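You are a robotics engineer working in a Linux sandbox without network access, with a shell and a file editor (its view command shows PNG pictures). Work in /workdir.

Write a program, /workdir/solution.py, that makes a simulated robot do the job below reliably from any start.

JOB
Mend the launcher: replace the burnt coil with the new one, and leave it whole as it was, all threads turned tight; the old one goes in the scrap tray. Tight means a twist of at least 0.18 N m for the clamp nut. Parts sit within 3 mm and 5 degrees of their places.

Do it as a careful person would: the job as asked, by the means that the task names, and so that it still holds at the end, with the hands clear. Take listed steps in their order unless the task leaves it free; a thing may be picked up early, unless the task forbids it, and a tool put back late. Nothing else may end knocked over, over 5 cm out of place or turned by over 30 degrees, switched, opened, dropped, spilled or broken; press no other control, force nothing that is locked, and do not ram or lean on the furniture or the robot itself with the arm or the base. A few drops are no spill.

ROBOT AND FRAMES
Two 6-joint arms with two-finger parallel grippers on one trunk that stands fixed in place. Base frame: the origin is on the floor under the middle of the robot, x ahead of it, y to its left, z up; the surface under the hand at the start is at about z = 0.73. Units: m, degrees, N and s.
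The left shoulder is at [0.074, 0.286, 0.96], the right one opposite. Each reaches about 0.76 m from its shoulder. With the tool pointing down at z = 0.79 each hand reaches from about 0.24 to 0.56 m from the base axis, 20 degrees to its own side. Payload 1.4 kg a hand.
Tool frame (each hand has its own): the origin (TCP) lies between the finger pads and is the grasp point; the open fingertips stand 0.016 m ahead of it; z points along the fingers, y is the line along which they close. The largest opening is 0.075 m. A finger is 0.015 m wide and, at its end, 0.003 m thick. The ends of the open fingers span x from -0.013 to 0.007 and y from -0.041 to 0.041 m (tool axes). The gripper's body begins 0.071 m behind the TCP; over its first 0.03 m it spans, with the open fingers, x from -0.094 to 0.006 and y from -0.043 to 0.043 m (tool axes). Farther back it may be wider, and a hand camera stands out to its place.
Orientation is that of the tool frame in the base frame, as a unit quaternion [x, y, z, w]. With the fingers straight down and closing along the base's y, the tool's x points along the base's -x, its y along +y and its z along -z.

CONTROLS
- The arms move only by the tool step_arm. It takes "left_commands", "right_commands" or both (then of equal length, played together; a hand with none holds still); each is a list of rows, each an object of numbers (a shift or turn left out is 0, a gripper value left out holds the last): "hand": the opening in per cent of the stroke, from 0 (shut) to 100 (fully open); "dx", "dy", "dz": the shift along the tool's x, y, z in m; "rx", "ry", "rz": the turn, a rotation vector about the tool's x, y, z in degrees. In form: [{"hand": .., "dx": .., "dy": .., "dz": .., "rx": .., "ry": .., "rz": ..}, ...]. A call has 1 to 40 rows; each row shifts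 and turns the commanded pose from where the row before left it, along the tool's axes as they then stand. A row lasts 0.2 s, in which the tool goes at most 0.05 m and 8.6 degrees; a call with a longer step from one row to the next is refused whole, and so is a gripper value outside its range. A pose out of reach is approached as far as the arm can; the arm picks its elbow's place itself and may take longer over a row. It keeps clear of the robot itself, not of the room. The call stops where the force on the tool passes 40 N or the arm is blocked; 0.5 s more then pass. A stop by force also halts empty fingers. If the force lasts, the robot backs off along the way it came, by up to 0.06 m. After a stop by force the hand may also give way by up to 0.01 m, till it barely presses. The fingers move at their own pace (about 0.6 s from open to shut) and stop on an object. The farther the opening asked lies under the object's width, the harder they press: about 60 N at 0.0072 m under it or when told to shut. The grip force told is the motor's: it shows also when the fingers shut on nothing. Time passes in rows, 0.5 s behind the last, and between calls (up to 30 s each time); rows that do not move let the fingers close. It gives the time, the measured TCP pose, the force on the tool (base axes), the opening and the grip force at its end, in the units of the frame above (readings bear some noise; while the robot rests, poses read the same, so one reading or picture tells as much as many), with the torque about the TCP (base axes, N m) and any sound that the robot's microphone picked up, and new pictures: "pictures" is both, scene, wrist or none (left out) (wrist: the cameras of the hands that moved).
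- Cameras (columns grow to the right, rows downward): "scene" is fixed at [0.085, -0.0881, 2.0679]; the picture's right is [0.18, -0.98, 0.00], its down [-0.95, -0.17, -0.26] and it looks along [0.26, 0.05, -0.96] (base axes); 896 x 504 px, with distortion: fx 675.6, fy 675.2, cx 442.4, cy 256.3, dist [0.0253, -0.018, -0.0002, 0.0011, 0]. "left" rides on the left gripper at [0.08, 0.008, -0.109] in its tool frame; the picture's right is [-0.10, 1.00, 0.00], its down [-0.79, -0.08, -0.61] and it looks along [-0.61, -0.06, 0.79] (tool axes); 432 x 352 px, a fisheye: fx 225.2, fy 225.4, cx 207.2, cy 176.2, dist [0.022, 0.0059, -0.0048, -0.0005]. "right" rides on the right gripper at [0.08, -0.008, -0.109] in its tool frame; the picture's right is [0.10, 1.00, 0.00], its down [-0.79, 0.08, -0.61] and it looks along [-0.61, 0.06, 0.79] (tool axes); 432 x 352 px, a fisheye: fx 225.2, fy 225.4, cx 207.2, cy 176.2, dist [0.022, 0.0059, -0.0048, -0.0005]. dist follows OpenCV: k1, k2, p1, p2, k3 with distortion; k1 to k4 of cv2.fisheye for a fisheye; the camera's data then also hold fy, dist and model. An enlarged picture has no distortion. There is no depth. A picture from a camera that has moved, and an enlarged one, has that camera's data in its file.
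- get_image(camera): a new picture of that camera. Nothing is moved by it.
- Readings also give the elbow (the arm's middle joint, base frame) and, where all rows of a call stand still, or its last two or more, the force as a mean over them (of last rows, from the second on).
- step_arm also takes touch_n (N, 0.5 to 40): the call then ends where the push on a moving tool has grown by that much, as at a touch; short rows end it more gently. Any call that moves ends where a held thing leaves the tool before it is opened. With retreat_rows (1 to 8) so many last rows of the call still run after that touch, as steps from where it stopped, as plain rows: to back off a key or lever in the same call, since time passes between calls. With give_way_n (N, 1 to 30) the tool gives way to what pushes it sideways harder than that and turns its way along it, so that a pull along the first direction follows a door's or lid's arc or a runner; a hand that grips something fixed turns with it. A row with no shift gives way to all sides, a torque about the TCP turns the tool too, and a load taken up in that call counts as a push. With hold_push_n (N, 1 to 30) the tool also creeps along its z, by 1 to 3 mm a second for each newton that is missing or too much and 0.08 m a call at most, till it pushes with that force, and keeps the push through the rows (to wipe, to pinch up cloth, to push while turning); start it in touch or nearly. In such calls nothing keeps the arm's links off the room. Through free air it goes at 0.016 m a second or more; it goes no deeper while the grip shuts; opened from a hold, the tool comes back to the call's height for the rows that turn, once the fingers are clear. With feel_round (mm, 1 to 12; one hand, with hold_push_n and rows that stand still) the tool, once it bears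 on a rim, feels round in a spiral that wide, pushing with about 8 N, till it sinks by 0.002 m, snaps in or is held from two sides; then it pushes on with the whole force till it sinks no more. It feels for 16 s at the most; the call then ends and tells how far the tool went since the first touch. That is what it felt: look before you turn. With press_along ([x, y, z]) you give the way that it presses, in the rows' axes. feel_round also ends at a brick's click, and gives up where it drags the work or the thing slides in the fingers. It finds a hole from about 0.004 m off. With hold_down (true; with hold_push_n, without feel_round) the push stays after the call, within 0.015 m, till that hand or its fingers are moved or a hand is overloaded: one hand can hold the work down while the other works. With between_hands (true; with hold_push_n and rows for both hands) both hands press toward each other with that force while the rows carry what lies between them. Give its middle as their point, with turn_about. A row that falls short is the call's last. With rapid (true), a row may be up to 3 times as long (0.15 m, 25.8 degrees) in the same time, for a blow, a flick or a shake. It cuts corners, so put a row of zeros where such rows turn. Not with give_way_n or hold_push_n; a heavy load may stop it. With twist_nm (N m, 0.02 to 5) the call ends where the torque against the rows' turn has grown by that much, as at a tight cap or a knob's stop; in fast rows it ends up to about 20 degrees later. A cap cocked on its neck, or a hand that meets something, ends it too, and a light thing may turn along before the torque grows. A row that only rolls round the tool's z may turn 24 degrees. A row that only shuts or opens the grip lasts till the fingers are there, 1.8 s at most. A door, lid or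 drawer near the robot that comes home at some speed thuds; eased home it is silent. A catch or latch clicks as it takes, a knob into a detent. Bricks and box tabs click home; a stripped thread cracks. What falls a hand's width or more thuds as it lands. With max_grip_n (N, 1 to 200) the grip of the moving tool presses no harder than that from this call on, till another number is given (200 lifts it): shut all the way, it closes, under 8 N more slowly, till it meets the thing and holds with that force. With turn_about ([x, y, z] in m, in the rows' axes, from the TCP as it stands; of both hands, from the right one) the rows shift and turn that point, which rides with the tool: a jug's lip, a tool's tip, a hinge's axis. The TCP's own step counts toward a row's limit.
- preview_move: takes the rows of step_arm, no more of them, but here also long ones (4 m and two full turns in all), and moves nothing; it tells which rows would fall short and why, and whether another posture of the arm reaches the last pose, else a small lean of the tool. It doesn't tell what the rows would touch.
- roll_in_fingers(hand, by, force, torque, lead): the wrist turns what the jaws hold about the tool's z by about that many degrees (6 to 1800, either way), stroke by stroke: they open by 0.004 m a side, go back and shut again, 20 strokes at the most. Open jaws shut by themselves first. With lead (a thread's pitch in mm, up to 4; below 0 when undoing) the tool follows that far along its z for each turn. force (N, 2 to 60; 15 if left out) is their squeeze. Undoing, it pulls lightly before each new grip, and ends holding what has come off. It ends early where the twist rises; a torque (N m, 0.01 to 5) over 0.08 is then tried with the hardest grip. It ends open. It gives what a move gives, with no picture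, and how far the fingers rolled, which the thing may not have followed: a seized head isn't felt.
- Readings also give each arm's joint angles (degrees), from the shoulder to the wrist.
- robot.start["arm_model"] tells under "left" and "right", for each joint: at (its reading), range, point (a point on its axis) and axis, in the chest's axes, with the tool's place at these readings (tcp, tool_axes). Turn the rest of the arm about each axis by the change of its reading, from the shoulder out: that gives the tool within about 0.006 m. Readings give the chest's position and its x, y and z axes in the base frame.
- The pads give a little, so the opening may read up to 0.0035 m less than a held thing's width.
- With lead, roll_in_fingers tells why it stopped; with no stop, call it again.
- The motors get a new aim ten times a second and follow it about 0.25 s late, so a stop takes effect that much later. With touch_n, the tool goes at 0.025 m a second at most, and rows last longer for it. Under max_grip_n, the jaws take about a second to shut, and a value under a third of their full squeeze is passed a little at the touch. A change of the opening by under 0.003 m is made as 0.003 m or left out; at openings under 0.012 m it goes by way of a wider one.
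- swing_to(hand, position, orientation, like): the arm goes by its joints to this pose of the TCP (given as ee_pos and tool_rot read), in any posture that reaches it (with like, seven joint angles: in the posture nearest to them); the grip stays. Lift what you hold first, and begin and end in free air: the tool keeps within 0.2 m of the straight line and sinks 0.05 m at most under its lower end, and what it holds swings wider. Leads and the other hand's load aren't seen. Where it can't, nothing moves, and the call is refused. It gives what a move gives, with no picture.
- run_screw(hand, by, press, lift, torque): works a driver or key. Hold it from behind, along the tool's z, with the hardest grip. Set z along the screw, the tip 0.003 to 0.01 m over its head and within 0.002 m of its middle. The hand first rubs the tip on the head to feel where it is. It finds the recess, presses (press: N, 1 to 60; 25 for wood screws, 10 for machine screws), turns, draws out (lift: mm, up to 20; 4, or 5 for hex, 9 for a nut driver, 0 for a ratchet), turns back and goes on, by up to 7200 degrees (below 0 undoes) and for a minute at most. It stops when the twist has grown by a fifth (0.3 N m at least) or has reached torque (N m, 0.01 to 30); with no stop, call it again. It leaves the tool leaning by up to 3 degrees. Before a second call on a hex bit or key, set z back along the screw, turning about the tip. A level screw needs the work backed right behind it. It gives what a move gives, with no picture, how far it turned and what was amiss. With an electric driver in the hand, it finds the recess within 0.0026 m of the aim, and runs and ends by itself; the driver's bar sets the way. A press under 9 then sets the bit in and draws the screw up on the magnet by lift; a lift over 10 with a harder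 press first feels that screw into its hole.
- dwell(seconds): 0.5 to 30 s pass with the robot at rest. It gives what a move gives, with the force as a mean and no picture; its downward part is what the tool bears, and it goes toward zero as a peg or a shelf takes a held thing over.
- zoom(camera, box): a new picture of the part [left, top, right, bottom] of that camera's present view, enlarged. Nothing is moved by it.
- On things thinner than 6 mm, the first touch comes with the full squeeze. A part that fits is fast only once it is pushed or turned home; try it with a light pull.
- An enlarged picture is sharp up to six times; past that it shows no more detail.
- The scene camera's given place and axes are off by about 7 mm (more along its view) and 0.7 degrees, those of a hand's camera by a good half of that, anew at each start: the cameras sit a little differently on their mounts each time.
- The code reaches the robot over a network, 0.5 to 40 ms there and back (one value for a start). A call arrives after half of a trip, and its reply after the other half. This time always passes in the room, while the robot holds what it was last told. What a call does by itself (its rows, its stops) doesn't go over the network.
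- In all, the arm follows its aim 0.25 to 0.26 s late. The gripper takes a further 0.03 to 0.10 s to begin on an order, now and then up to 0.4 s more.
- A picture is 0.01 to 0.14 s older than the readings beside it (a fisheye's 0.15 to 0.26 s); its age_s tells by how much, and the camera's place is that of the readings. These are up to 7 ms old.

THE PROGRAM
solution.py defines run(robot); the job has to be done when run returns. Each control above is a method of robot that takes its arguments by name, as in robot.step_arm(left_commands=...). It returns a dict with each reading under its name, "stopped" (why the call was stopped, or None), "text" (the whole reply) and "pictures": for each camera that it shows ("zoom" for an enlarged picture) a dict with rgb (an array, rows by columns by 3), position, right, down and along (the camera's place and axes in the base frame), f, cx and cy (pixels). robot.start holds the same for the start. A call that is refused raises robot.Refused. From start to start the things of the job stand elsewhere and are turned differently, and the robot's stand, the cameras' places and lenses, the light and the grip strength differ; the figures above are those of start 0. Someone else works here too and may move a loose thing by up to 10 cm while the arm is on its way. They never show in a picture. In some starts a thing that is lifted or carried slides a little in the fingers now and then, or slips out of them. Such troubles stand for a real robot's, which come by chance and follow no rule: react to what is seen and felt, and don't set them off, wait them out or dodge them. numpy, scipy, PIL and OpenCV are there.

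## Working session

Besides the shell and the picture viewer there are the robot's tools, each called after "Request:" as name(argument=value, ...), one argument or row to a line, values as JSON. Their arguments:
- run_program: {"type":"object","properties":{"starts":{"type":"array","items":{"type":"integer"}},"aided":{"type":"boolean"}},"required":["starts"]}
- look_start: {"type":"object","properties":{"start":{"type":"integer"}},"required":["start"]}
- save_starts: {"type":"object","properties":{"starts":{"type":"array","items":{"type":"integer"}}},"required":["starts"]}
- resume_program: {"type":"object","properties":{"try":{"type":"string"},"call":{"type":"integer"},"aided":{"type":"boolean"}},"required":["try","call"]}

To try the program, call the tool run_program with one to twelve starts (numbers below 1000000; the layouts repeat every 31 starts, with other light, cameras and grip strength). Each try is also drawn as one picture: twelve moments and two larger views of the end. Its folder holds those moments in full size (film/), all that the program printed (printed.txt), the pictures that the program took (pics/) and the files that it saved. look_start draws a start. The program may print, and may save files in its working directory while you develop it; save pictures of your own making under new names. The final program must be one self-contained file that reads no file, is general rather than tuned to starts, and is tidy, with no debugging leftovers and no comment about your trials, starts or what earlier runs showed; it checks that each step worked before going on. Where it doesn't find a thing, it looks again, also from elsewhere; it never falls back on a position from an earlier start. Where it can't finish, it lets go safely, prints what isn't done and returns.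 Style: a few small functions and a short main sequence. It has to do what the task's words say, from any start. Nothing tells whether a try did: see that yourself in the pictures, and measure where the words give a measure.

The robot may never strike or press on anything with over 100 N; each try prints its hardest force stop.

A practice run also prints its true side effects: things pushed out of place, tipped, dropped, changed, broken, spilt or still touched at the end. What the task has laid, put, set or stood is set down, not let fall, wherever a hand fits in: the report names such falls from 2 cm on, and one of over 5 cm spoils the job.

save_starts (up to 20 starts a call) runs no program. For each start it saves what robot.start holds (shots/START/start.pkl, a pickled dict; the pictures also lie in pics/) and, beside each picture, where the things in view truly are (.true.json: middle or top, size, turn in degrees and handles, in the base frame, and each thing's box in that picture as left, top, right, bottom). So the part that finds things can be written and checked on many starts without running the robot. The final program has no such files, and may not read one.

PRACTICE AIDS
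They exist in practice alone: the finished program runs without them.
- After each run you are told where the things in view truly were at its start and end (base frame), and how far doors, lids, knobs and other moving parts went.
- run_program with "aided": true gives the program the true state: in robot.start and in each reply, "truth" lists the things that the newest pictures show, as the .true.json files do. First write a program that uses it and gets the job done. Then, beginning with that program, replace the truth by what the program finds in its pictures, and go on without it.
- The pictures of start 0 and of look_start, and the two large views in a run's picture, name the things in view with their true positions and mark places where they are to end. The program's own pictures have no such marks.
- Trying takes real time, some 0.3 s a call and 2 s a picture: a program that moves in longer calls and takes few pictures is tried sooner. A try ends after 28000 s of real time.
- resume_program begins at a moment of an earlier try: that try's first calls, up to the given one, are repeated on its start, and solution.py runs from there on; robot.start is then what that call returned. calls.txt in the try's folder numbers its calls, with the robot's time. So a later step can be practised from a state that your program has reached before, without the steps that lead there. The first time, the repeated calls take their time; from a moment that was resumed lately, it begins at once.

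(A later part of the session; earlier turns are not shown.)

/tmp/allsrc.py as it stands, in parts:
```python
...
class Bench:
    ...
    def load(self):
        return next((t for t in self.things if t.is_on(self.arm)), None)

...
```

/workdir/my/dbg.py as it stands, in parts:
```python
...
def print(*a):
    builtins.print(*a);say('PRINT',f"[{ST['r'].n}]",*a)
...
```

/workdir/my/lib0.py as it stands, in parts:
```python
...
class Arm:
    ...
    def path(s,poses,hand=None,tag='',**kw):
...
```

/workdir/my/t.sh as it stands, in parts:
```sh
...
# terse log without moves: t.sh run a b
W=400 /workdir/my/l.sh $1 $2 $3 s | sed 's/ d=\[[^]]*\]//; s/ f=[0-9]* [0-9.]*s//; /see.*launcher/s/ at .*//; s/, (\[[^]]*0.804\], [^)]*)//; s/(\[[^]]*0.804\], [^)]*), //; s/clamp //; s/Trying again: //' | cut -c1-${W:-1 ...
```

Request:
run_program(
  starts=[202,203,204,205,213,214,216,221,222,232,241,244],
)

```text
start 202: the program ran to its end; ended at 1513 s after 981 calls; force stops 0; side effects: none; picture: runs/034_start202/film.png
truly, at the start (base frame, m): new coil middle [0.301, -0.006, 0.755], turned 157.0 degrees; clamp bridge middle [0.46, -0.12, 0.802], turned -90.0 degrees; clamp nut middle [0.414, -0.12, 0.804], turned -90.0 degrees; clamp nut middle [0.506, -0.12, 0.804], turned -90.0 degrees; burnt coil middle [0.46, -0.12, 0.765], turned -90.0 degrees; scrap tray top [0.527, 0.116, 0.736], turned -66.0 degrees; scrap tray middle [0.527, 0.116, 0.746], turned -66.0 degrees; launcher base middle [0.46, -0.12, 0.768], turned -90.0 degrees; blue plug middle [0.242, 0.299, 0.738], turned 179.0 degrees; red plug middle [0.285, 0.314, 0.738], turned 179.0 degrees; yellow plug middle [0.201, 0.317, 0.738], turned 1.0 degrees; black plug middle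 [0.33, 0.459, 0.738], turned 1.0 degrees; can capacitor middle [0.512, -0.453, 0.767], turned -120.0 degrees; leaflet middle [0.73, -0.032, 0.863], turned -93.0 degrees
truly, at the end (base frame, m): new coil middle [0.46, -0.12, 0.765], turned 90.0 degrees; clamp bridge middle [0.461, -0.121, 0.802], turned -90.0 degrees; clamp nut middle [0.414, -0.121, 0.804], turned 72.0 degrees; clamp nut middle [0.506, -0.12, 0.804], turned -98.0 degrees; burnt coil middle [0.532, 0.124, 0.759], turned -45.0 degrees; scrap tray top [0.527, 0.116, 0.736], turned -66.0 degrees; black plug middle [0.33, 0.459, 0.738], turned 1.0 degrees; red plug middle [0.285, 0.314, 0.738], turned 179.0 degrees; yellow plug middle [0.201, 0.317, 0.738], turned 1.0 degrees; blue plug middle [0.242, 0.299, 0.738], turned 179.0 degrees; can capacitor middle [0.512, -0.453, 0.767], turned -120.0 degrees; black bus bar middle [0.44, -0.6, 0.745], turned 89.0 degrees; can capacitor middle [0.512, -0.529, 0.767], turned -65.0 degrees; can capacitor middle [0.598, -0.457, 0.767], turned -50.0 degrees; can capacitor middle [0.597, -0.527, 0.767], turned -102.0 degrees; launcher base middle [0.46, -0.12, 0.768], turned -90.0 degrees
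The launcher is mended.

start 203: the program ran to its end; ended at 1530 s after 987 calls; force stops 0; side effects: none; picture: runs/034_start203/film.png
truly, at the start (base frame, m): new coil middle [0.274, -0.075, 0.755], turned 40.0 degrees; clamp bridge middle [0.46, -0.22, 0.802], turned -90.0 degrees; clamp nut middle [0.414, -0.22, 0.804], turned -90.0 degrees; clamp nut middle [0.506, -0.22, 0.804], turned -90.0 degrees; burnt coil middle [0.46, -0.22, 0.765], turned -90.0 degrees; scrap tray top [0.423, 0.02, 0.736], turned -162.0 degrees; scrap tray middle [0.423, 0.02, 0.746], turned -162.0 degrees; launcher base middle [0.46, -0.22, 0.768], turned -90.0 degrees; blue plug middle [0.242, 0.199, 0.738], turned 179.0 degrees; red plug middle [0.285, 0.214, 0.738], turned 179.0 degrees; yellow plug middle [0.201, 0.217, 0.738], turned 1.0 degrees; can capacitor middle [0.512, -0.553, 0.767], turned -120.0 degrees; black plug middle [0.33, 0.359, 0.738], turned 1.0 degrees; can capacitor middle [0.598, -0.557, 0.767], turned -50.0 degrees; can capacitor middle [0.512, -0.629, 0.767], turned -65.0 degrees
truly, at the end (base frame, m): new coil middle [0.46, -0.22, 0.765], turned -90.0 degrees; clamp bridge middle [0.46, -0.22, 0.802], turned -90.0 degrees; clamp nut middle [0.414, -0.22, 0.804], turned -93.0 degrees; clamp nut middle [0.506, -0.22, 0.804], turned -87.0 degrees; burnt coil middle [0.424, 0.022, 0.759], turned -69.0 degrees; scrap tray top [0.423, 0.02, 0.736], turned -162.0 degrees; black plug middle [0.33, 0.359, 0.738], turned 1.0 degrees; red plug middle [0.285, 0.214, 0.738], turned 179.0 degrees; yellow plug middle [0.201, 0.217, 0.738], turned 1.0 degrees; blue plug middle [0.242, 0.199, 0.738], turned 179.0 degrees;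 can capacitor middle [0.512, -0.553, 0.767], turned -120.0 degrees; launcher base middle [0.46, -0.22, 0.768], turned -90.0 degrees; can capacitor middle [0.512, -0.629, 0.767], turned -65.0 degrees; black bus bar middle [0.44, -0.7, 0.745], turned 89.0 degrees; can capacitor middle [0.598, -0.557, 0.767], turned -50.0 degrees; can capacitor middle [0.597, -0.627, 0.767], turned -102.0 degrees
The launcher is mended.

start 204: the program ran to its end; ended at 1550 s after 985 calls; force stops 0; side effects: none; picture: runs/034_start204/film.png
truly, at the start (base frame, m): new coil middle [0.297, -0.163, 0.755], turned -17.0 degrees; clamp bridge middle [0.46, -0.22, 0.802], turned -90.0 degrees; clamp nut middle [0.414, -0.22, 0.804], turned -90.0 degrees; clamp nut middle [0.506, -0.22, 0.804], turned -90.0 degrees; burnt coil middle [0.46, -0.22, 0.765], turned -90.0 degrees; scrap tray top [0.377, -0.019, 0.736], turned -98.0 degrees; scrap tray middle [0.377, -0.019, 0.746], turned -98.0 degrees; launcher base middle [0.46, -0.22, 0.768], turned -90.0 degrees; blue plug middle [0.242, 0.199, 0.738], turned 179.0 degrees; red plug middle [0.285, 0.214, 0.738], turned 179.0 degrees; yellow plug middle [0.201, 0.217, 0.738], turned 1.0 degrees; can capacitor middle [0.512, -0.553, 0.767], turned -120.0 degrees; can capacitor middle [0.598, -0.557, 0.767], turned -50.0 degrees; can capacitor middle [0.512, -0.629, 0.767], turned -65.0 degrees; black plug middle [0.33, 0.359, 0.738], turned 1.0 degrees; black bus bar middle [0.44, -0.7, 0.745], turned 89.0 degrees
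truly, at the end (base frame, m): new coil middle [0.46, -0.22, 0.765], turned -90.0 degrees; clamp bridge middle [0.461, -0.22, 0.802], turned -90.0 degrees; clamp nut middle [0.414, -0.22, 0.804], turned -98.0 degrees; clamp nut middle [0.506, -0.22, 0.804], turned -111.0 degrees; burnt coil middle [0.381, -0.017, 0.759], turned -72.0 degrees; scrap tray top [0.377, -0.019, 0.736], turned -98.0 degrees; black plug middle [0.33, 0.359, 0.738], turned 1.0 degrees; red plug middle [0.285, 0.214, 0.738], turned 179.0 degrees; yellow plug middle [0.201, 0.217, 0.738], turned 1.0 degrees; blue plug middle [0.242, 0.199, 0.738], turned 179.0 degrees; can capacitor middle [0.512, -0.553, 0.767], turned -120.0 degrees; launcher base middle [0.46, -0.22, 0.768], turned -90.0 degrees; can capacitor middle [0.512, -0.629, 0.767], turned -65.0 degrees; black bus bar middle [0.44, -0.7, 0.745], turned 89.0 degrees; can capacitor middle [0.598, -0.557, 0.767], turned -50.0 degrees
Trying again: the new coil is not where it was.
The launcher is mended.

start 205: the program ran to its end; ended at 1572 s after 1035 calls; force stops 0; side effects: none; picture: runs/034_start205/film.png
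truly, at the start (base frame, m): new coil middle [0.46, 0.243, 0.755], turned -37.0 degrees; clamp bridge middle [0.46, -0.07, 0.802], turned -90.0 degrees; clamp nut middle [0.414, -0.07, 0.804], turned -90.0 degrees; clamp nut middle [0.506, -0.07, 0.804], turned -90.0 degrees; burnt coil middle [0.46, -0.07, 0.765], turned -90.0 degrees; scrap tray top [0.413, 0.141, 0.736], turned 179.0 degrees; scrap tray middle [0.413, 0.141, 0.746], turned 179.0 degrees; launcher base middle [0.46, -0.07, 0.768], turned -90.0 degrees; red plug middle [0.285, 0.364, 0.738], turned 179.0 degrees; blue plug middle [0.242, 0.349, 0.738], turned 179.0 degrees; yellow plug middle [0.201, 0.367, 0.738], turned 1.0 degrees; black plug middle [0.33, 0.509, 0.738], turned 1.0 degrees; can capacitor middle [0.512, -0.403, 0.767], turned -120.0 degrees; leaflet middle [0.733, 0.053, 0.863], turned -85.0 degrees
truly, at the end (base frame, m): new coil middle [0.46, -0.071, 0.765], turned -90.0 degrees; clamp bridge middle [0.46, -0.07, 0.802], turned -90.0 degrees; clamp nut middle [0.414, -0.07, 0.804], turned -159.0 degrees; clamp nut middle [0.506, -0.07, 0.804], turned 100.0 degrees; burnt coil middle [0.415, 0.147, 0.759], turned -42.0 degrees; scrap tray top [0.413, 0.141, 0.736], turned 179.0 degrees; yellow plug middle [0.201, 0.367, 0.738], turned 1.0 degrees; blue plug middle [0.242, 0.349, 0.738], turned 179.0 degrees; red plug middle [0.285, 0.364, 0.738], turned 179.0 degrees; black plug middle [0.33, 0.509, 0.738], turned 1.0 degrees; black bus bar middle [0.44, -0.55, 0.745], turned 89.0 degrees; can capacitor middle [0.512, -0.403, 0.767], turned -120.0 degrees; can capacitor middle [0.512, -0.479, 0.767], turned -65.0 degrees; can capacitor middle [0.598, -0.407, 0.767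], turned -50.0 degrees; can capacitor middle [0.597, -0.477, 0.767], turned -102.0 degrees; scrap tray middle [0.413, 0.141, 0.746], turned 179.0 degrees
The launcher is mended.

start 213: the program ran to its end; ended at 1829 s after 1213 calls; force stops 0; side effects: none; picture: runs/034_start213/film.png
truly, at the start (base frame, m): new coil middle [0.302, 0.234, 0.755], turned 145.0 degrees; clamp bridge middle [0.51, -0.07, 0.802], turned -90.0 degrees; clamp nut middle [0.464, -0.07, 0.804], turned -90.0 degrees; clamp nut middle [0.556, -0.07, 0.804], turned -90.0 degrees; burnt coil middle [0.51, -0.07, 0.765], turned -90.0 degrees; scrap tray top [0.467, 0.194, 0.736], turned 112.0 degrees; launcher base middle [0.51, -0.07, 0.768], turned -90.0 degrees; scrap tray middle [0.467, 0.194, 0.746], turned 112.0 degrees; blue plug middle [0.292, 0.349, 0.738], turned 179.0 degrees; red plug middle [0.335, 0.364, 0.738], turned 179.0 degrees; yellow plug middle [0.251, 0.367, 0.738], turned 1.0 degrees; can capacitor middle [0.562, -0.403, 0.767], turned -120.0 degrees
truly, at the end (base frame, m): new coil middle [0.51, -0.071, 0.765], turned 90.0 degrees; clamp bridge middle [0.511, -0.07, 0.802], turned -90.0 degrees; clamp nut middle [0.464, -0.07, 0.804], turned -161.0 degrees; clamp nut middle [0.556, -0.071, 0.804], turned -169.0 degrees; burnt coil middle [0.471, 0.201, 0.759], turned 135.0 degrees; scrap tray top [0.467, 0.194, 0.736], turned 112.0 degrees; yellow plug middle [0.251, 0.367, 0.738], turned 1.0 degrees; blue plug middle [0.292, 0.349, 0.738], turned 179.0 degrees; red plug middle [0.335, 0.364, 0.738], turned 179.0 degrees; black plug middle [0.38, 0.509, 0.738], turned 1.0 degrees; black bus bar middle [0.49, -0.55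, 0.745], turned 89.0 degrees; can capacitor middle [0.562, -0.403, 0.767], turned -120.0 degrees; can capacitor middle [0.562, -0.479, 0.767], turned -65.0 degrees; scrap tray middle [0.467, 0.194, 0.746], turned 112.0 degrees; can capacitor middle [0.648, -0.407, 0.767], turned -50.0 degrees
Trying again: the right arm: stopped in row 6 (right hand): the held thing left the tool.
Trying again: the clamp nut is not where it was.
The launcher is mended.

start 214: the program ran to its end; ended at 1556 s after 1037 calls; force stops 0; side effects: none; picture: runs/034_start214/film.png
truly, at the start (base frame, m): new coil middle [0.259, -0.087, 0.755], turned 48.0 degrees; clamp bridge middle [0.46, -0.12, 0.802], turned -90.0 degrees; clamp nut middle [0.414, -0.12, 0.804], turned -90.0 degrees; clamp nut middle [0.506, -0.12, 0.804], turned -90.0 degrees; burnt coil middle [0.46, -0.12, 0.765], turned -90.0 degrees; scrap tray top [0.461, 0.106, 0.736], turned -116.0 degrees; scrap tray middle [0.461, 0.106, 0.746], turned -116.0 degrees; blue plug middle [0.242, 0.299, 0.738], turned 179.0 degrees; red plug middle [0.285, 0.314, 0.738], turned 179.0 degrees; launcher base middle [0.46, -0.12, 0.768], turned -90.0 degrees; yellow plug middle [0.201, 0.317, 0.738], turned 1.0 degrees; can capacitor middle [0.512, -0.453, 0.767], turned -120.0 degrees; black plug middle [0.33, 0.459, 0.738], turned 1.0 degrees; can capacitor middle [0.512, -0.529, 0.767], turned -65.0 degrees; can capacitor middle [0.598, -0.457, 0.767], turned -50.0 degrees; black bus bar middle [0.44, -0.6, 0.745], turned 89.0 degrees
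truly, at the end (base frame, m): new coil middle [0.46, -0.12, 0.765], turned -90.0 degrees; clamp bridge middle [0.461, -0.12, 0.802], turned -90.0 degrees; clamp nut middle [0.414, -0.12, 0.804], turned -103.0 degrees; clamp nut middle [0.506, -0.12, 0.804], turned 149.0 degrees; burnt coil middle [0.466, 0.109, 0.759], turned -74.0 degrees; scrap tray top [0.461, 0.107, 0.736], turned -116.0 degrees; black plug middle [0.33, 0.459, 0.738], turned 1.0 degrees; red plug middle [0.285, 0.314, 0.738], turned 179.0 degrees; blue plug middle [0.242, 0.299, 0.738], turned 179.0 degrees; yellow plug middle [0.201, 0.317, 0.738], turned 1.0 degrees; can capacitor middle [0.512, -0.453, 0.767], turned -120.0 degrees; black bus bar middle [0.44, -0.6, 0.745], turned 89.0 degrees; can capacitor middle [0.512, -0.529, 0.767], turned -65.0 degrees; can capacitor middle [0.598, -0.457, 0.767], turned -50.0 degrees; scrap tray middle [0.461, 0.107, 0.746], turned -116.0 degrees; can capacitor middle [0.597, -0.527, 0.767], turned -102.0 degrees
The launcher is mended.

start 216: the program ran to its end; ended at 1578 s after 1025 calls; force stops 0; side effects: none; picture: runs/034_start216/film.png
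truly, at the start (base frame, m): new coil middle [0.327, -0.14, 0.755], turned 171.0 degrees; clamp bridge middle [0.46, -0.12, 0.802], turned -90.0 degrees; clamp nut middle [0.414, -0.12, 0.804], turned -90.0 degrees; clamp nut middle [0.506, -0.12, 0.804], turned -90.0 degrees; burnt coil middle [0.46, -0.12, 0.765], turned -90.0 degrees; scrap tray top [0.266, 0.011, 0.736], turned -71.0 degrees; scrap tray middle [0.266, 0.011, 0.746], turned -71.0 degrees; launcher base middle [0.46, -0.12, 0.768], turned -90.0 degrees; blue plug middle [0.242, 0.299, 0.738], turned 179.0 degrees; red plug middle [0.285, 0.314, 0.738], turned 179.0 degrees; can capacitor middle [0.512, -0.453, 0.767], turned -120.0 degrees; yellow plug middle [0.201, 0.317, 0.738], turned 1.0 degrees; can capacitor middle [0.512, -0.529, 0.767], turned -65.0 degrees; can capacitor middle [0.598, -0.457, 0.767], turned -50.0 degrees; leaflet middle [0.724, -0.129, 0.863], turned -77.0 degrees; black bus bar middle [0.44, -0.6, 0.745], turned 89.0 degrees
truly, at the end (base frame, m): new coil middle [0.46, -0.12, 0.765], turned 90.0 degrees; clamp bridge middle [0.46, -0.12, 0.802], turned -90.0 degrees; clamp nut middle [0.413, -0.12, 0.804], turned -104.0 degrees; clamp nut middle [0.505, -0.121, 0.804], turned 173.0 degrees; burnt coil middle [0.265, 0.013, 0.759], turned 45.0 degrees; scrap tray top [0.266, 0.011, 0.736], turned -71.0 degrees; black plug middle [0.33, 0.459, 0.738], turned 1.0 degrees; red plug middle [0.285, 0.314, 0.738], turned 179.0 degrees; yellow plug middle [0.201, 0.317, 0.738], turned 1.0 degrees; blue plug middle [0.242, 0.299, 0.738], turned 179.0 degrees; can capacitor middle [0.512, -0.453, 0.767], turned -120.0 degrees; black bus bar middle [0.44, -0.6, 0.745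], turned 89.0 degrees; can capacitor middle [0.512, -0.529, 0.767], turned -65.0 degrees; can capacitor middle [0.598, -0.457, 0.767], turned -50.0 degrees; can capacitor middle [0.597, -0.527, 0.767], turned -102.0 degrees; launcher base middle [0.459, -0.12, 0.768], turned -90.0 degrees
Trying again: the clamp bridge is not where it was.
The launcher is mended.

start 221: the program ran to its end; ended at 1683 s after 1095 calls; force stops 0; side effects: none; picture: runs/034_start221/film.png
truly, at the start (base frame, m): new coil middle [0.423, 0.15, 0.755], turned -139.0 degrees; clamp bridge middle [0.46, -0.02, 0.802], turned -90.0 degrees; clamp nut middle [0.414, -0.02, 0.804], turned -90.0 degrees; clamp nut middle [0.506, -0.02, 0.804], turned -90.0 degrees; burnt coil middle [0.46, -0.02, 0.765], turned -90.0 degrees; scrap tray top [0.281, 0.11, 0.736], turned -142.0 degrees; scrap tray middle [0.281, 0.11, 0.746], turned -142.0 degrees; launcher base middle [0.46, -0.02, 0.768], turned -90.0 degrees; blue plug middle [0.242, 0.399, 0.738], turned 179.0 degrees; red plug middle [0.285, 0.414, 0.738], turned 179.0 degrees; yellow plug middle [0.201, 0.417, 0.738], turned 1.0 degrees; can capacitor middle [0.512, -0.353, 0.767], turned -120.0 degrees; leaflet middle [0.714, 0.084, 0.863], turned -90.0 degrees
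truly, at the end (base frame, m): new coil middle [0.458, -0.022, 0.765], turned -89.0 degrees; clamp bridge middle [0.458, -0.02, 0.802], turned -89.0 degrees; clamp nut middle [0.412, -0.022, 0.804], turned -52.0 degrees; clamp nut middle [0.504, -0.021, 0.804], turned -87.0 degrees; burnt coil middle [0.279, 0.112, 0.759], turned 45.0 degrees; scrap tray top [0.281, 0.11, 0.736], turned -142.0 degrees; blue plug middle [0.242, 0.399, 0.738], turned 179.0 degrees; red plug middle [0.285, 0.414, 0.738], turned 179.0 degrees; yellow plug middle [0.201, 0.417, 0.738], turned 1.0 degrees; black plug middle [0.33, 0.559, 0.738], turned 1.0 degrees; black bus bar middle [0.44, -0.5, 0.745], turned 89.0 degrees; can capacitor middle [0.512, -0.429, 0.767], turned -65.0 degrees; can capacitor middle [0.512, -0.353, 0.767], turned -120.0 degrees; scrap tray middle [0.281, 0.11, 0.746], turned -142.0 degrees; can capacitor middle [0.597, -0.427, 0.767], turned -102.0 degrees; can capacitor middle [0.598, -0.357, 0.767], turned -50.0 degrees
The launcher is mended.

start 222: the program ran to its end; ended at 1737 s after 1048 calls; force stops 0; side effects: none; picture: runs/034_start222/film.png
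truly, at the start (base frame, m): new coil middle [0.407, -0.228, 0.755], turned -103.0 degrees; clamp bridge middle [0.56, -0.22, 0.802], turned -90.0 degrees; clamp nut middle [0.514, -0.22, 0.804], turned -90.0 degrees; clamp nut middle [0.606, -0.22, 0.804], turned -90.0 degrees; burnt coil middle [0.56, -0.22, 0.765], turned -90.0 degrees; scrap tray top [0.513, 0.073, 0.736], turned -123.0 degrees; blue plug middle [0.342, 0.199, 0.738], turned 179.0 degrees; yellow plug middle [0.301, 0.217, 0.738], turned 1.0 degrees; red plug middle [0.385, 0.214, 0.738], turned 179.0 degrees; scrap tray middle [0.513, 0.073, 0.746], turned -123.0 degrees; launcher base middle [0.56, -0.22, 0.768], turned -90.0 degrees; black plug middle [0.43, 0.359, 0.738], turned 1.0 degrees
truly, at the end (base frame, m): new coil middle [0.56, -0.22, 0.765], turned -90.0 degrees; clamp bridge middle [0.561, -0.219, 0.802], turned -90.0 degrees; clamp nut middle [0.514, -0.22, 0.804], turned -104.0 degrees; clamp nut middle [0.606, -0.22, 0.804], turned 175.0 degrees; burnt coil middle [0.518, 0.076, 0.759], turned -71.0 degrees; scrap tray top [0.513, 0.073, 0.736], turned -123.0 degrees; black plug middle [0.43, 0.359, 0.738], turned 1.0 degrees; yellow plug middle [0.301, 0.217, 0.738], turned 1.0 degrees; blue plug middle [0.342, 0.199, 0.738], turned 179.0 degrees; red plug middle [0.385, 0.214, 0.738], turned 179.0 degrees; launcher base middle [0.56, -0.22, 0.768], turned -90.0 degrees; can capacitor middle [0.612, -0.553, 0.767], turned -120.0 degrees
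The launcher is mended.

start 232: the program ran to its end; ended at 1825 s after 1149 calls; force stops 0; side effects: none; picture: runs/034_start232/film.png
truly, at the start (base frame, m): new coil middle [0.283, 0.26, 0.754], turned -115.0 degrees; clamp bridge middle [0.51, -0.07, 0.802], turned -90.0 degrees; clamp nut middle [0.464, -0.07, 0.804], turned -90.0 degrees; clamp nut middle [0.556, -0.07, 0.804], turned -90.0 degrees; burnt coil middle [0.51, -0.07, 0.765], turned -90.0 degrees; scrap tray top [0.333, -0.015, 0.736], turned 78.0 degrees; scrap tray middle [0.333, -0.015, 0.746], turned 78.0 degrees; launcher base middle [0.51, -0.07, 0.768], turned -90.0 degrees; blue plug middle [0.292, 0.349, 0.738], turned 179.0 degrees; red plug middle [0.335, 0.364, 0.738], turned 179.0 degrees; yellow plug middle [0.251, 0.367, 0.738], turned 1.0 degrees
truly, at the end (base frame, m): new coil middle [0.51, -0.071, 0.765], turned -90.0 degrees; clamp bridge middle [0.51, -0.07, 0.802], turned -90.0 degrees; clamp nut middle [0.463, -0.071, 0.804], turned -119.0 degrees; clamp nut middle [0.555, -0.071, 0.804], turned -128.0 degrees; burnt coil middle [0.335, -0.013, 0.759], turned -65.0 degrees; scrap tray top [0.333, -0.015, 0.736], turned 78.0 degrees; yellow plug middle [0.251, 0.367, 0.738], turned 1.0 degrees; blue plug middle [0.292, 0.349, 0.738], turned 179.0 degrees; red plug middle [0.335, 0.364, 0.738], turned 179.0 degrees; black plug middle [0.38, 0.509, 0.738], turned 1.0 degrees; black bus bar middle [0.49, -0.55, 0.745], turned 89.0 degrees; can capacitor middle [0.562, -0.403, 0.767], turned -120.0 degrees; can capacitor middle [0.562, -0.479, 0.767], turned -65.0 degrees; can capacitor middle [0.648, -0.407, 0.767], turned -50.0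 degrees; can capacitor middle [0.647, -0.477, 0.767], turned -102.0 degrees
Trying again: the clamp nut is not where it was.
The launcher is mended.

start 241: the program ran to its end; ended at 1639 s after 1108 calls; force stops 0; side effects: none; picture: runs/034_start241/film.png
truly, at the start (base frame, m): new coil middle [0.236, 0.132, 0.755], turned 72.0 degrees; clamp bridge middle [0.46, -0.02, 0.802], turned -90.0 degrees; clamp nut middle [0.414, -0.02, 0.804], turned -90.0 degrees; clamp nut middle [0.506, -0.02, 0.804], turned -90.0 degrees; burnt coil middle [0.46, -0.02, 0.765], turned -90.0 degrees; scrap tray top [0.483, 0.183, 0.736], turned 110.0 degrees; launcher base middle [0.46, -0.02, 0.768], turned -90.0 degrees; scrap tray middle [0.483, 0.183, 0.746], turned 110.0 degrees; blue plug middle [0.242, 0.399, 0.738], turned 179.0 degrees; red plug middle [0.285, 0.414, 0.738], turned 179.0 degrees; can capacitor middle [0.512, -0.353, 0.767], turned -120.0 degrees; yellow plug middle [0.201, 0.417, 0.738], turned 1.0 degrees; can capacitor middle [0.598, -0.357, 0.767], turned -50.0 degrees; can capacitor middle [0.512, -0.429, 0.767], turned -65.0 degrees
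truly, at the end (base frame, m): new coil middle [0.46, -0.021, 0.765], turned -90.0 degrees; clamp bridge middle [0.459, -0.021, 0.802], turned -90.0 degrees; clamp nut middle [0.413, -0.021, 0.804], turned -43.0 degrees; clamp nut middle [0.505, -0.02, 0.804], turned -124.0 degrees; burnt coil middle [0.489, 0.191, 0.759], turned -47.0 degrees; scrap tray top [0.483, 0.183, 0.736], turned 110.0 degrees; red plug middle [0.285, 0.414, 0.738], turned 179.0 degrees; blue plug middle [0.242, 0.399, 0.738], turned 179.0 degrees; yellow plug middle [0.201, 0.417, 0.738], turned 1.0 degrees; black plug middle [0.33, 0.559, 0.738], turned 1.0 degrees; black bus bar middle [0.44, -0.5, 0.745], turned 89.0 degrees; can capacitor middle [0.512, -0.429, 0.767], turned -65.0 degrees; can capacitor middle [0.512, -0.353, 0.767], turned -120.0 degrees; scrap tray middle [0.483, 0.183, 0.746], turned 110.0 degrees; can capacitor middle [0.597, -0.427, 0.767], turned -102.0 degrees; can capacitor middle [0.598, -0.357, 0.767], turned -50.0 degrees
The launcher is mended.

start 244: the program ran to its end; ended at 1648 s after 1078 calls; force stops 0; side effects: none; picture: runs/034_start244/film.png
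truly, at the start (base frame, m): new coil middle [0.302, 0.234, 0.755], turned 145.0 degrees; clamp bridge middle [0.51, -0.07, 0.802], turned -90.0 degrees; clamp nut middle [0.464, -0.07, 0.804], turned -90.0 degrees; clamp nut middle [0.556, -0.07, 0.804], turned -90.0 degrees; burnt coil middle [0.51, -0.07, 0.765], turned -90.0 degrees; scrap tray top [0.467, 0.194, 0.736], turned 112.0 degrees; scrap tray middle [0.467, 0.194, 0.746], turned 112.0 degrees; blue plug middle [0.292, 0.349, 0.738], turned 179.0 degrees; red plug middle [0.335, 0.364, 0.738], turned 179.0 degrees; yellow plug middle [0.251, 0.367, 0.738], turned 1.0 degrees; launcher base middle [0.51, -0.07, 0.768], turned -90.0 degrees; black plug middle [0.38, 0.509, 0.738], turned 1.0 degrees
truly, at the end (base frame, m): new coil middle [0.51, -0.071, 0.765], turned 90.0 degrees; clamp bridge middle [0.51, -0.07, 0.802], turned -90.0 degrees; clamp nut middle [0.464, -0.071, 0.804], turned -150.0 degrees; clamp nut middle [0.556, -0.071, 0.804], turned -140.0 degrees; burnt coil middle [0.465, 0.195, 0.759], turned -45.0 degrees; scrap tray top [0.467, 0.194, 0.736], turned 112.0 degrees; yellow plug middle [0.251, 0.367, 0.738], turned 1.0 degrees; blue plug middle [0.292, 0.349, 0.738], turned 179.0 degrees; red plug middle [0.335, 0.364, 0.738], turned 179.0 degrees; black plug middle [0.38, 0.509, 0.738], turned 1.0 degrees; black bus bar middle [0.49, -0.55, 0.745], turned 89.0 degrees; can capacitor middle [0.562, -0.403, 0.767], turned -120.0 degrees; can capacitor middle [0.562, -0.479, 0.767], turned -65.0 degrees; scrap tray middle [0.467, 0.194, 0.746], turned 112.0 degrees; can capacitor middle [0.648, -0.407, 0.767], turned -50.0 degrees
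The launcher is mended.
```

```bash
cd /workdir
ls runs/033_start189/pics | sed -n 7,14p; cat runs/033_start189/pics/$(ls runs/033_start189/pics | sed -n 7p) | head -c 600; echo; cat my/head.py; cat my/exp10.py | head -30; grep -n "persist.*tighten" runs/031_start156/log.txt
```

```text
009_zoom.json
009_zoom.png
010_zoom.json
010_zoom.png
011_zoom.json
011_zoom.png
012_zoom.json
012_zoom.png
{"position": [0.2699, -0.0682, 1.0849], "right": [-0.0987, 0.9949, -0.016], "down": [0.6682, 0.0782, 0.7399], "along": [0.7374, 0.0624, -0.6726], "f": 537.2, "cx": 217.8, "cy": 230.5, "age_s": 0.204}
# head.py run -> my/_head.py : lets a resumed experiment build Arm objects
import sys,pickle
s=pickle.load(open(f'/workdir/runs/{sys.argv[1]}/log.pkl','rb'))[0]['start']
open('/workdir/my/_head.py','w').write(f"\ndef patch(robot):\n    robot.start.update(arm_model={s['arm_model']!r})\n    robot.start['pictures']={{s:dict(position=[0,0,0],right=[1,0,0],down=[0,1,0],along=[0,0,1]) for s in ('left','right')}}\n")
def run(robot):
    patch(robot);ST['r']=r=Spy(robot);a=Arm(r,'right');err=np.array([.7,-2.2,7.5,2.2,-4.9,-.2])*np.repeat([MM,DEG],3)
    def T(h,z=.072): return displaced(on_table((.5094,-.033),h)@rise(z)@make_nut().holds[0].tool,-err)
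    def rep(tag):
        q=a.solve(a.aim)[0]
        builtins.print(tag,mmdeg(difference(a.read,a.aim)),'dq',np.degrees(a.joints-q).round(1),'q',np.degrees(q).round(),a.force,a.moment,f"w={a.opening*1e3:.1f} t={r.reply['t']:.1f}",[l[:200] for l in r.reply['text'].split('\n') if not l.startswith(('t:','left_','right_','chest','stopped')) and 'joints allow' not in l])
    def sw(h0,h1,step,**kw):
        a.play([T(h) for h in np.linspace(h0,h1,int(abs(h1-h0)/step)+2)[1:]],**kw);rep(f'{step} {list(kw.values())} ->{h1}')
    a.move(T(-29));a.restate();rep('start')
    a.grip(40)
    for h in range(-29,91,15): sw(h,h+15,5.1)
    a.play([a.aim],opening=.04);rep('open')
    sw(91,-29,5);a.restate()
    for step,kw in ((5,{}),(8,{}),(15,dict(rapid=True))):
        sw(-29,91,step,opening=0,max_grip_n=40,**kw);a.play([a.aim]);rep('   zero');a.play([a.aim],opening=.04);rep('   open')
        a.restate();rep('   sync');sw(91,-29,5);a.restate()
1352:persist[1303] tighten clamp nut
1395:persist[1345] tighten clamp nut
```

```bash
cd /workdir; sed -n 1352,1440p runs/031_start156/log.txt | grep -v "sync\|launcher" | sed 's/ lag=\[[^]]*\]//; s/ d=\[[^]]*\]//; s/ f=[0-9]* [0-9.]*s//' | cut -c1-190 | sed -n 12,40p
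python3 - <<'E'
import json,glob,os
for r in ('033_start189','034_start213'):
    fs=sorted(glob.glob(f'/workdir/runs/{r}/pics/*_zoom.json'),key=lambda f:int(os.path.basename(f).split('_')[0]))
    print(r,len(fs),[int(os.path.basename(f).split('_')[0]) for f in fs if json.load(open(f))['f']<175])
E
```

```text
   [1325] r t=2017 n=1 p=[465.8 -77.4  98.5] h=17 f=[ 0.2 -0.2  1.7] m=[ 0.01  0.03 -0.02] w=40.3 g=0.1 
   [1326] r t=2018 n=1 p=[464.6 -76.9  94.6] h=17 f=[0.2 0.2 2. ] m=[ 0.    0.05 -0.03] w=40.3 g=0.1 
   [1327] r t=2018 n=1 p=[465.3 -76.6  90.3] h=17 f=[0.7 0.2 0.7] m=[-0.02  0.03  0.02] w=40.3 g=0.0 
   [1328] r t=2019 n=1 p=[465.1 -77.6  86.2] h=17 f=[0.5 0.1 1.5] m=[-0.01  0.04  0.01] w=40.3 g=0.1 
   [1329] r t=2020 n=1 p=[465.1 -77.5  84.5] h=17 f=[-0.5 -0.4  0.7] m=[-0.05  0.   -0.01] w=40.3 g=0.0 
 -> spanner right hold 0 -66 104
   [1330] r t=2022 n=6 p=[467.2 -80.3  85.2] h=63 f=[-3.4 -0.4  0.5] m=[-0.01 -0.06  0.  ] w=40.3 g=0.2 
raised[1331] clamp nut
  see[1334] clamp nut 0.93 g=1 at [469.1 -76.4  72. ] h=2 tilt=0.3 [([0.464, -0.07, 0.804], 13.0, 0), ([0.556, -0.07, 0.804], -167.0, 0)]
 -> raised 0.14
   [1335] r t=2025 n=1 p=[465.1 -80.5  83.3] h=59 f=[ 3.9  1.6 -0.9] m=[0.   0.02 0.02] w=40.3 g=0.1 
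   [1336] r t=2026 n=1 p=[467.3 -79.9  84.6] h=59 f=[2.5 0.7 0.1] m=[-0.07  0.02  0.  ] w=40.3 g=0.1 
   [1337] r t=2027 n=0 p=[466.8 -79.7  85.1] h=59 f=[-1.4 -0.4 -0.2] m=[ 0.08  0.05 -0.01] w=25.9 g=52.8 
   [1338] r t=2028 n=1 p=[466.1 -78.9  84.8] h=57 f=[-4.9 -2.8  0.5] m=[ 0.2  -0.3   0.16] w=25.9 g=52.9 
   [1339] r t=2028 n=1 p=[466.1 -79.   85.1] h=55 f=[ 0.2 -0.1  1.6] m=[ 0.15 -0.23  0.36] w=25.9 g=53.0 
   [1340] r t=2029 n=1 p=[466.2 -79.5  85.2] h=52 f=[3.7 0.4 0.8] m=[0.   0.25 0.47] w=25.9 g=53.5 
   [1341] r t=2030 n=0 p=[465.7 -78.9  84.8] h=50 f=[-0.3 -1.5 -0.2] m=[0.01 0.01 0.07] w=39.9 g=0.0 
raised[1341] clamp nut
  see[1344] clamp nut 0.93 g=1 at [469.2 -75.9  71.6] h=2 tilt=0.2 [([0.464, -0.07, 0.804], 7.0, 0), ([0.556, -0.07, 0.804], -167.0, 0)]
 -> raised -0.21
   [1345] r t=2033 n=4 p=[466.6 -79.9 107.6] h=50 f=[ 0.6 -0.7 -0.6] m=[-0.01 -0.02 -0.02] w=39.9 g=0.0 
persist[1345] tighten clamp nut
reach_for_nut[1345] clamp nut
   [1348] r t=2039 n=18 p=[554.4 -70.2 109.2] h=-20 f=[-3.2 -2.7  0.3] m=[-0.03  0.03  0.03] w=39.9 g=0.1 
   [1352] r t=2048 n=30 p=[560.2 -78.8 109.1] h=74 f=[-3.6 -0.3 -0.5] m=[-0.04 -0.02  0.  ] w=39.9 g=0.0 
approach[1355] clamp nut 
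   [1356] r t=2055 n=19 p=[554.2 -74.8 125.9] h=18 f=[-0.4 -0.5 -0.8] m=[0.02 0.   0.07] w=39.9 g=0.1 
   [1358] r t=2056 n=0 p=[555.9 -74.1 127.6] h=18 f=[-1.6 -0.2  0.2] m=[-0.02  0.   -0.01] w=39.9 g=0.0 
  see[1361] clamp nut 0.83 g=1 at [561.7 -72.5  71.1] h=2 tilt=0.1 [([0.464, -0.07, 0.804], 7.0, 0), ([0.556, -0.07, 0.804], -167.0, 0)]
033_start189 177 [10, 17, 24, 61, 81, 101, 116, 145, 182, 207, 222, 236, 251, 265, 296, 355, 483, 691, 699, 720, 733, 745, 759, 799, 834, 897, 925, 938, 951, 963, 997, 1001, 1010, 1050, 1071, 1081]
034_start213 204 [10, 17, 24, 36, 61, 81, 102, 122, 139, 160, 198, 224, 245, 267, 282, 297, 316, 346, 404, 469, 507, 762, 832, 852, 866, 883, 899, 917, 950, 987, 1080, 1095, 1108, 1122, 1167, 1177, 1181, 1189, 1209, 1232, 1254, 1269]
```

```bash
cd /workdir; cat > my/sheet.py <<'E'
import sys,glob,os,cv2,numpy as np
r,a,b,k=sys.argv[1],int(sys.argv[2]),int(sys.argv[3]),int(sys.argv[4]);C=1500//k
n=lambda f:int(os.path.basename(f).split('_')[0])
fs=[f for f in sorted(glob.glob(f'/workdir/runs/{r}/pics/*_zoom.png'),key=n) if a<=n(f)<=b]
T=[cv2.putText(cv2.resize(cv2.imread(f),(k,k),interpolation=cv2.INTER_AREA),str(n(f)),(2,12),0,.42,(0,255,0),1) for f in fs]
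T+=[T[0]*0]*(-len(T)%C)
cv2.imwrite(sys.argv[5],np.vstack([np.hstack(T[i:i+C]) for i in range(0,len(T),C)]))
E
python3 my/sheet.py 033_start189 0 2000 93 my/s189.jpg; python3 my/sheet.py 034_start213 0 2000 93 my/s213.jpg
```

```text
(no output)
```

View /workdir/my/s189.jpg

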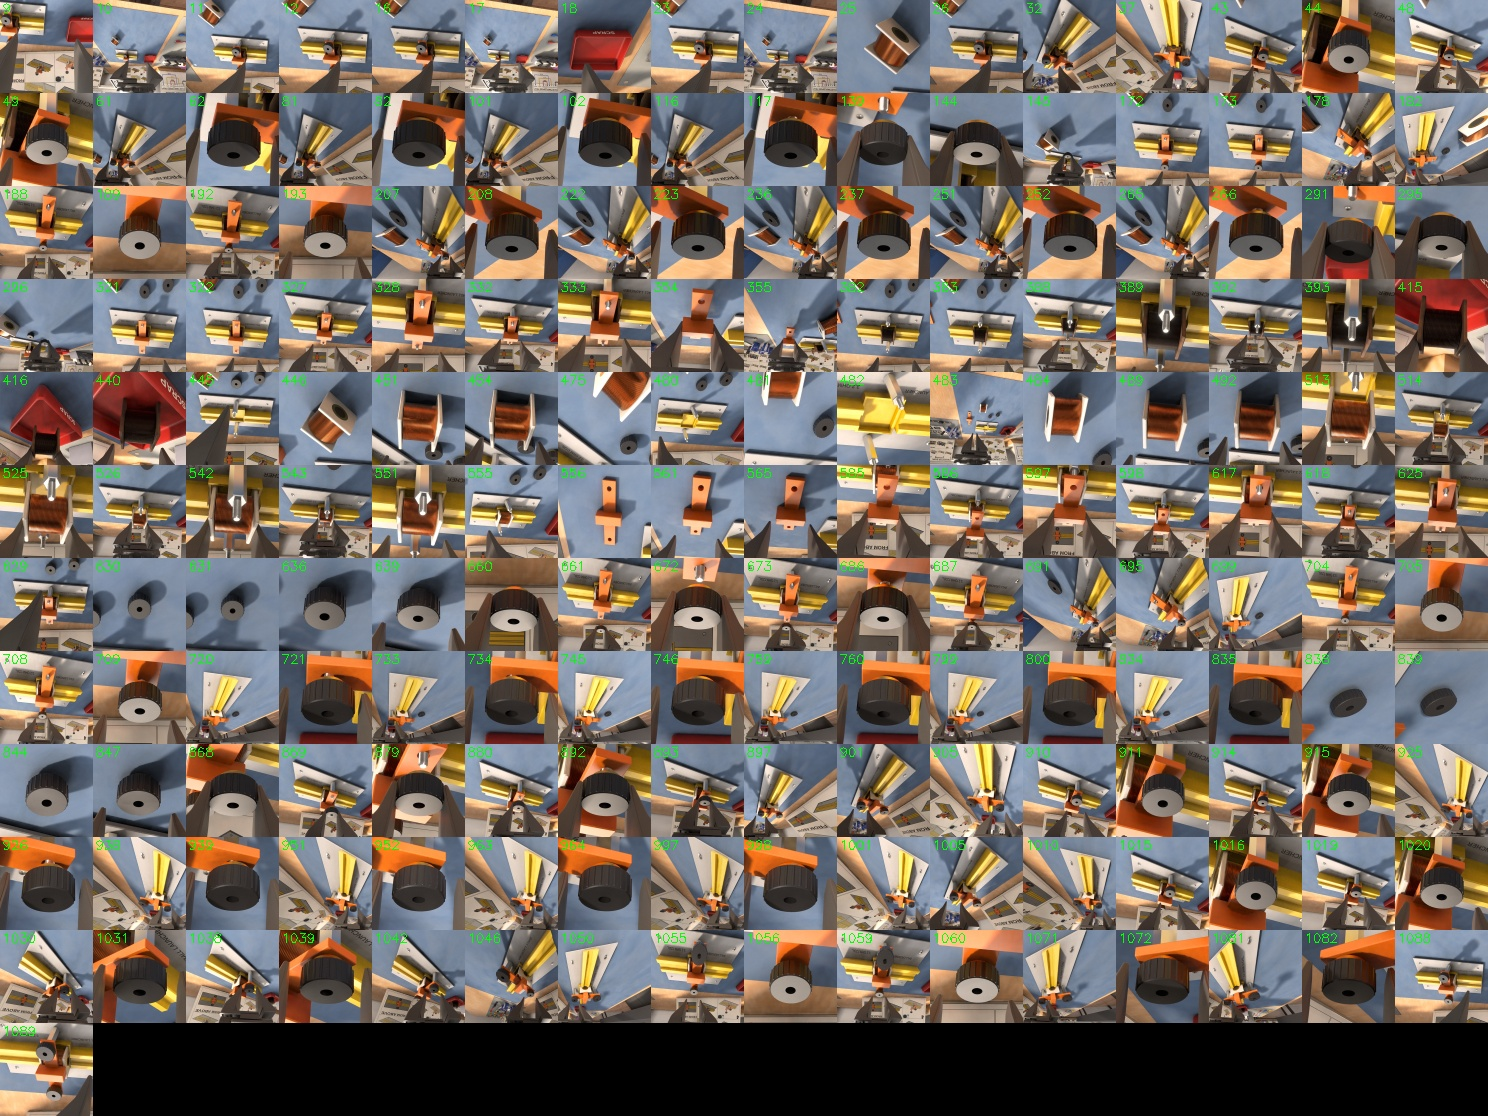

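View /workdir/my/s213.jpg

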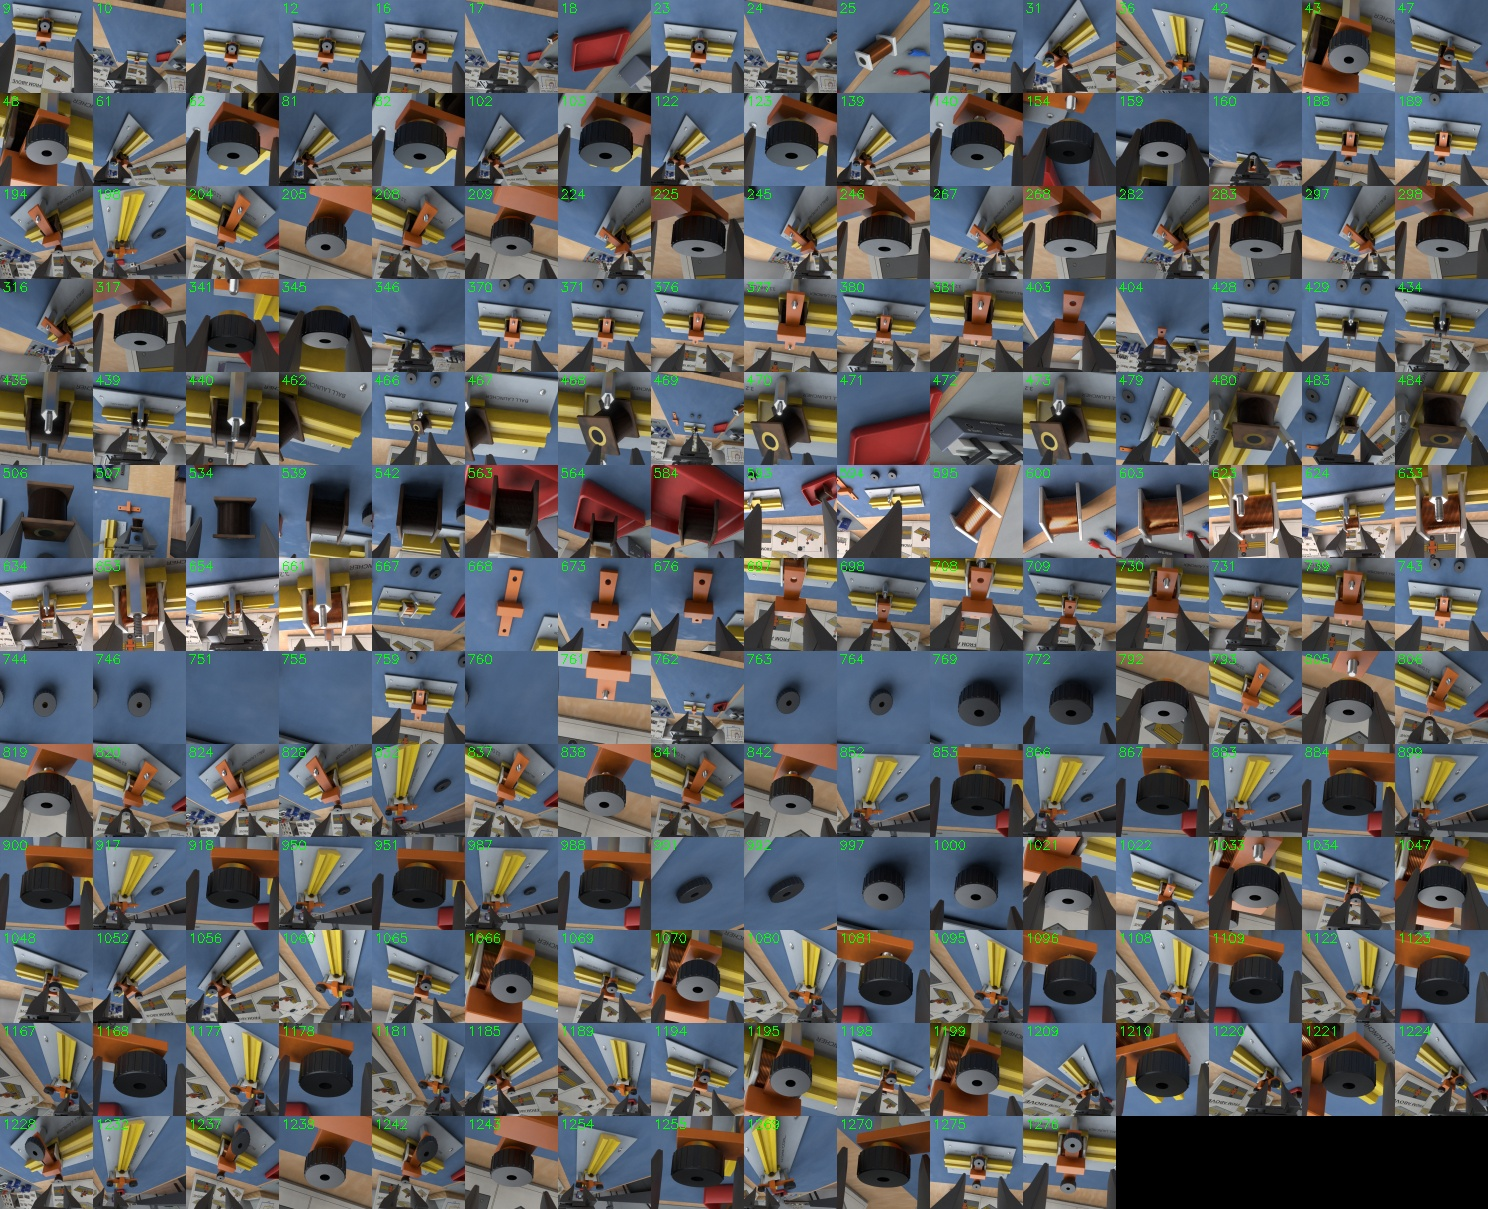

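```bash
cd /workdir; cmp solution.py runs/034_start244/solution.py && cmp solution.py old/solution_032.py && echo "identical to the tested file"
grep -n -i "open(\|pickle\|truth\|debug\|trial\|todo" solution.py; awk 'length>120' solution.py | wc -l
python3 - <<'E'
import ast,re
s=open('/workdir/solution.py').read();t=ast.parse(s)
names={n.name for n in ast.walk(t) if isinstance(n,(ast.FunctionDef,ast.ClassDef))}|{x.id for n in t.body if isinstance(n,ast.Assign) for x in ast.walk(n) if isinstance(x,ast.Name) and isinstance(x.ctx,ast.Store)}
print('unused:',[n for n in names if len(re.findall(r'\b'+n+r'\b',s))<2])
E
cat runs/03[234]_start*/printed.txt | sed 's/row [0-9]*/row N/' | sort | uniq -c
```

```text
identical to the tested file
0
unused: []
     36 The launcher is mended.
      4 Trying again: the clamp bridge is not where it was.
      2 Trying again: the clamp nut is not where it was.
      1 Trying again: the new coil did not go down into its place.
      3 Trying again: the new coil is not where it was.
      2 Trying again: the right arm: stopped in row N (right hand): the held thing left the tool.
```

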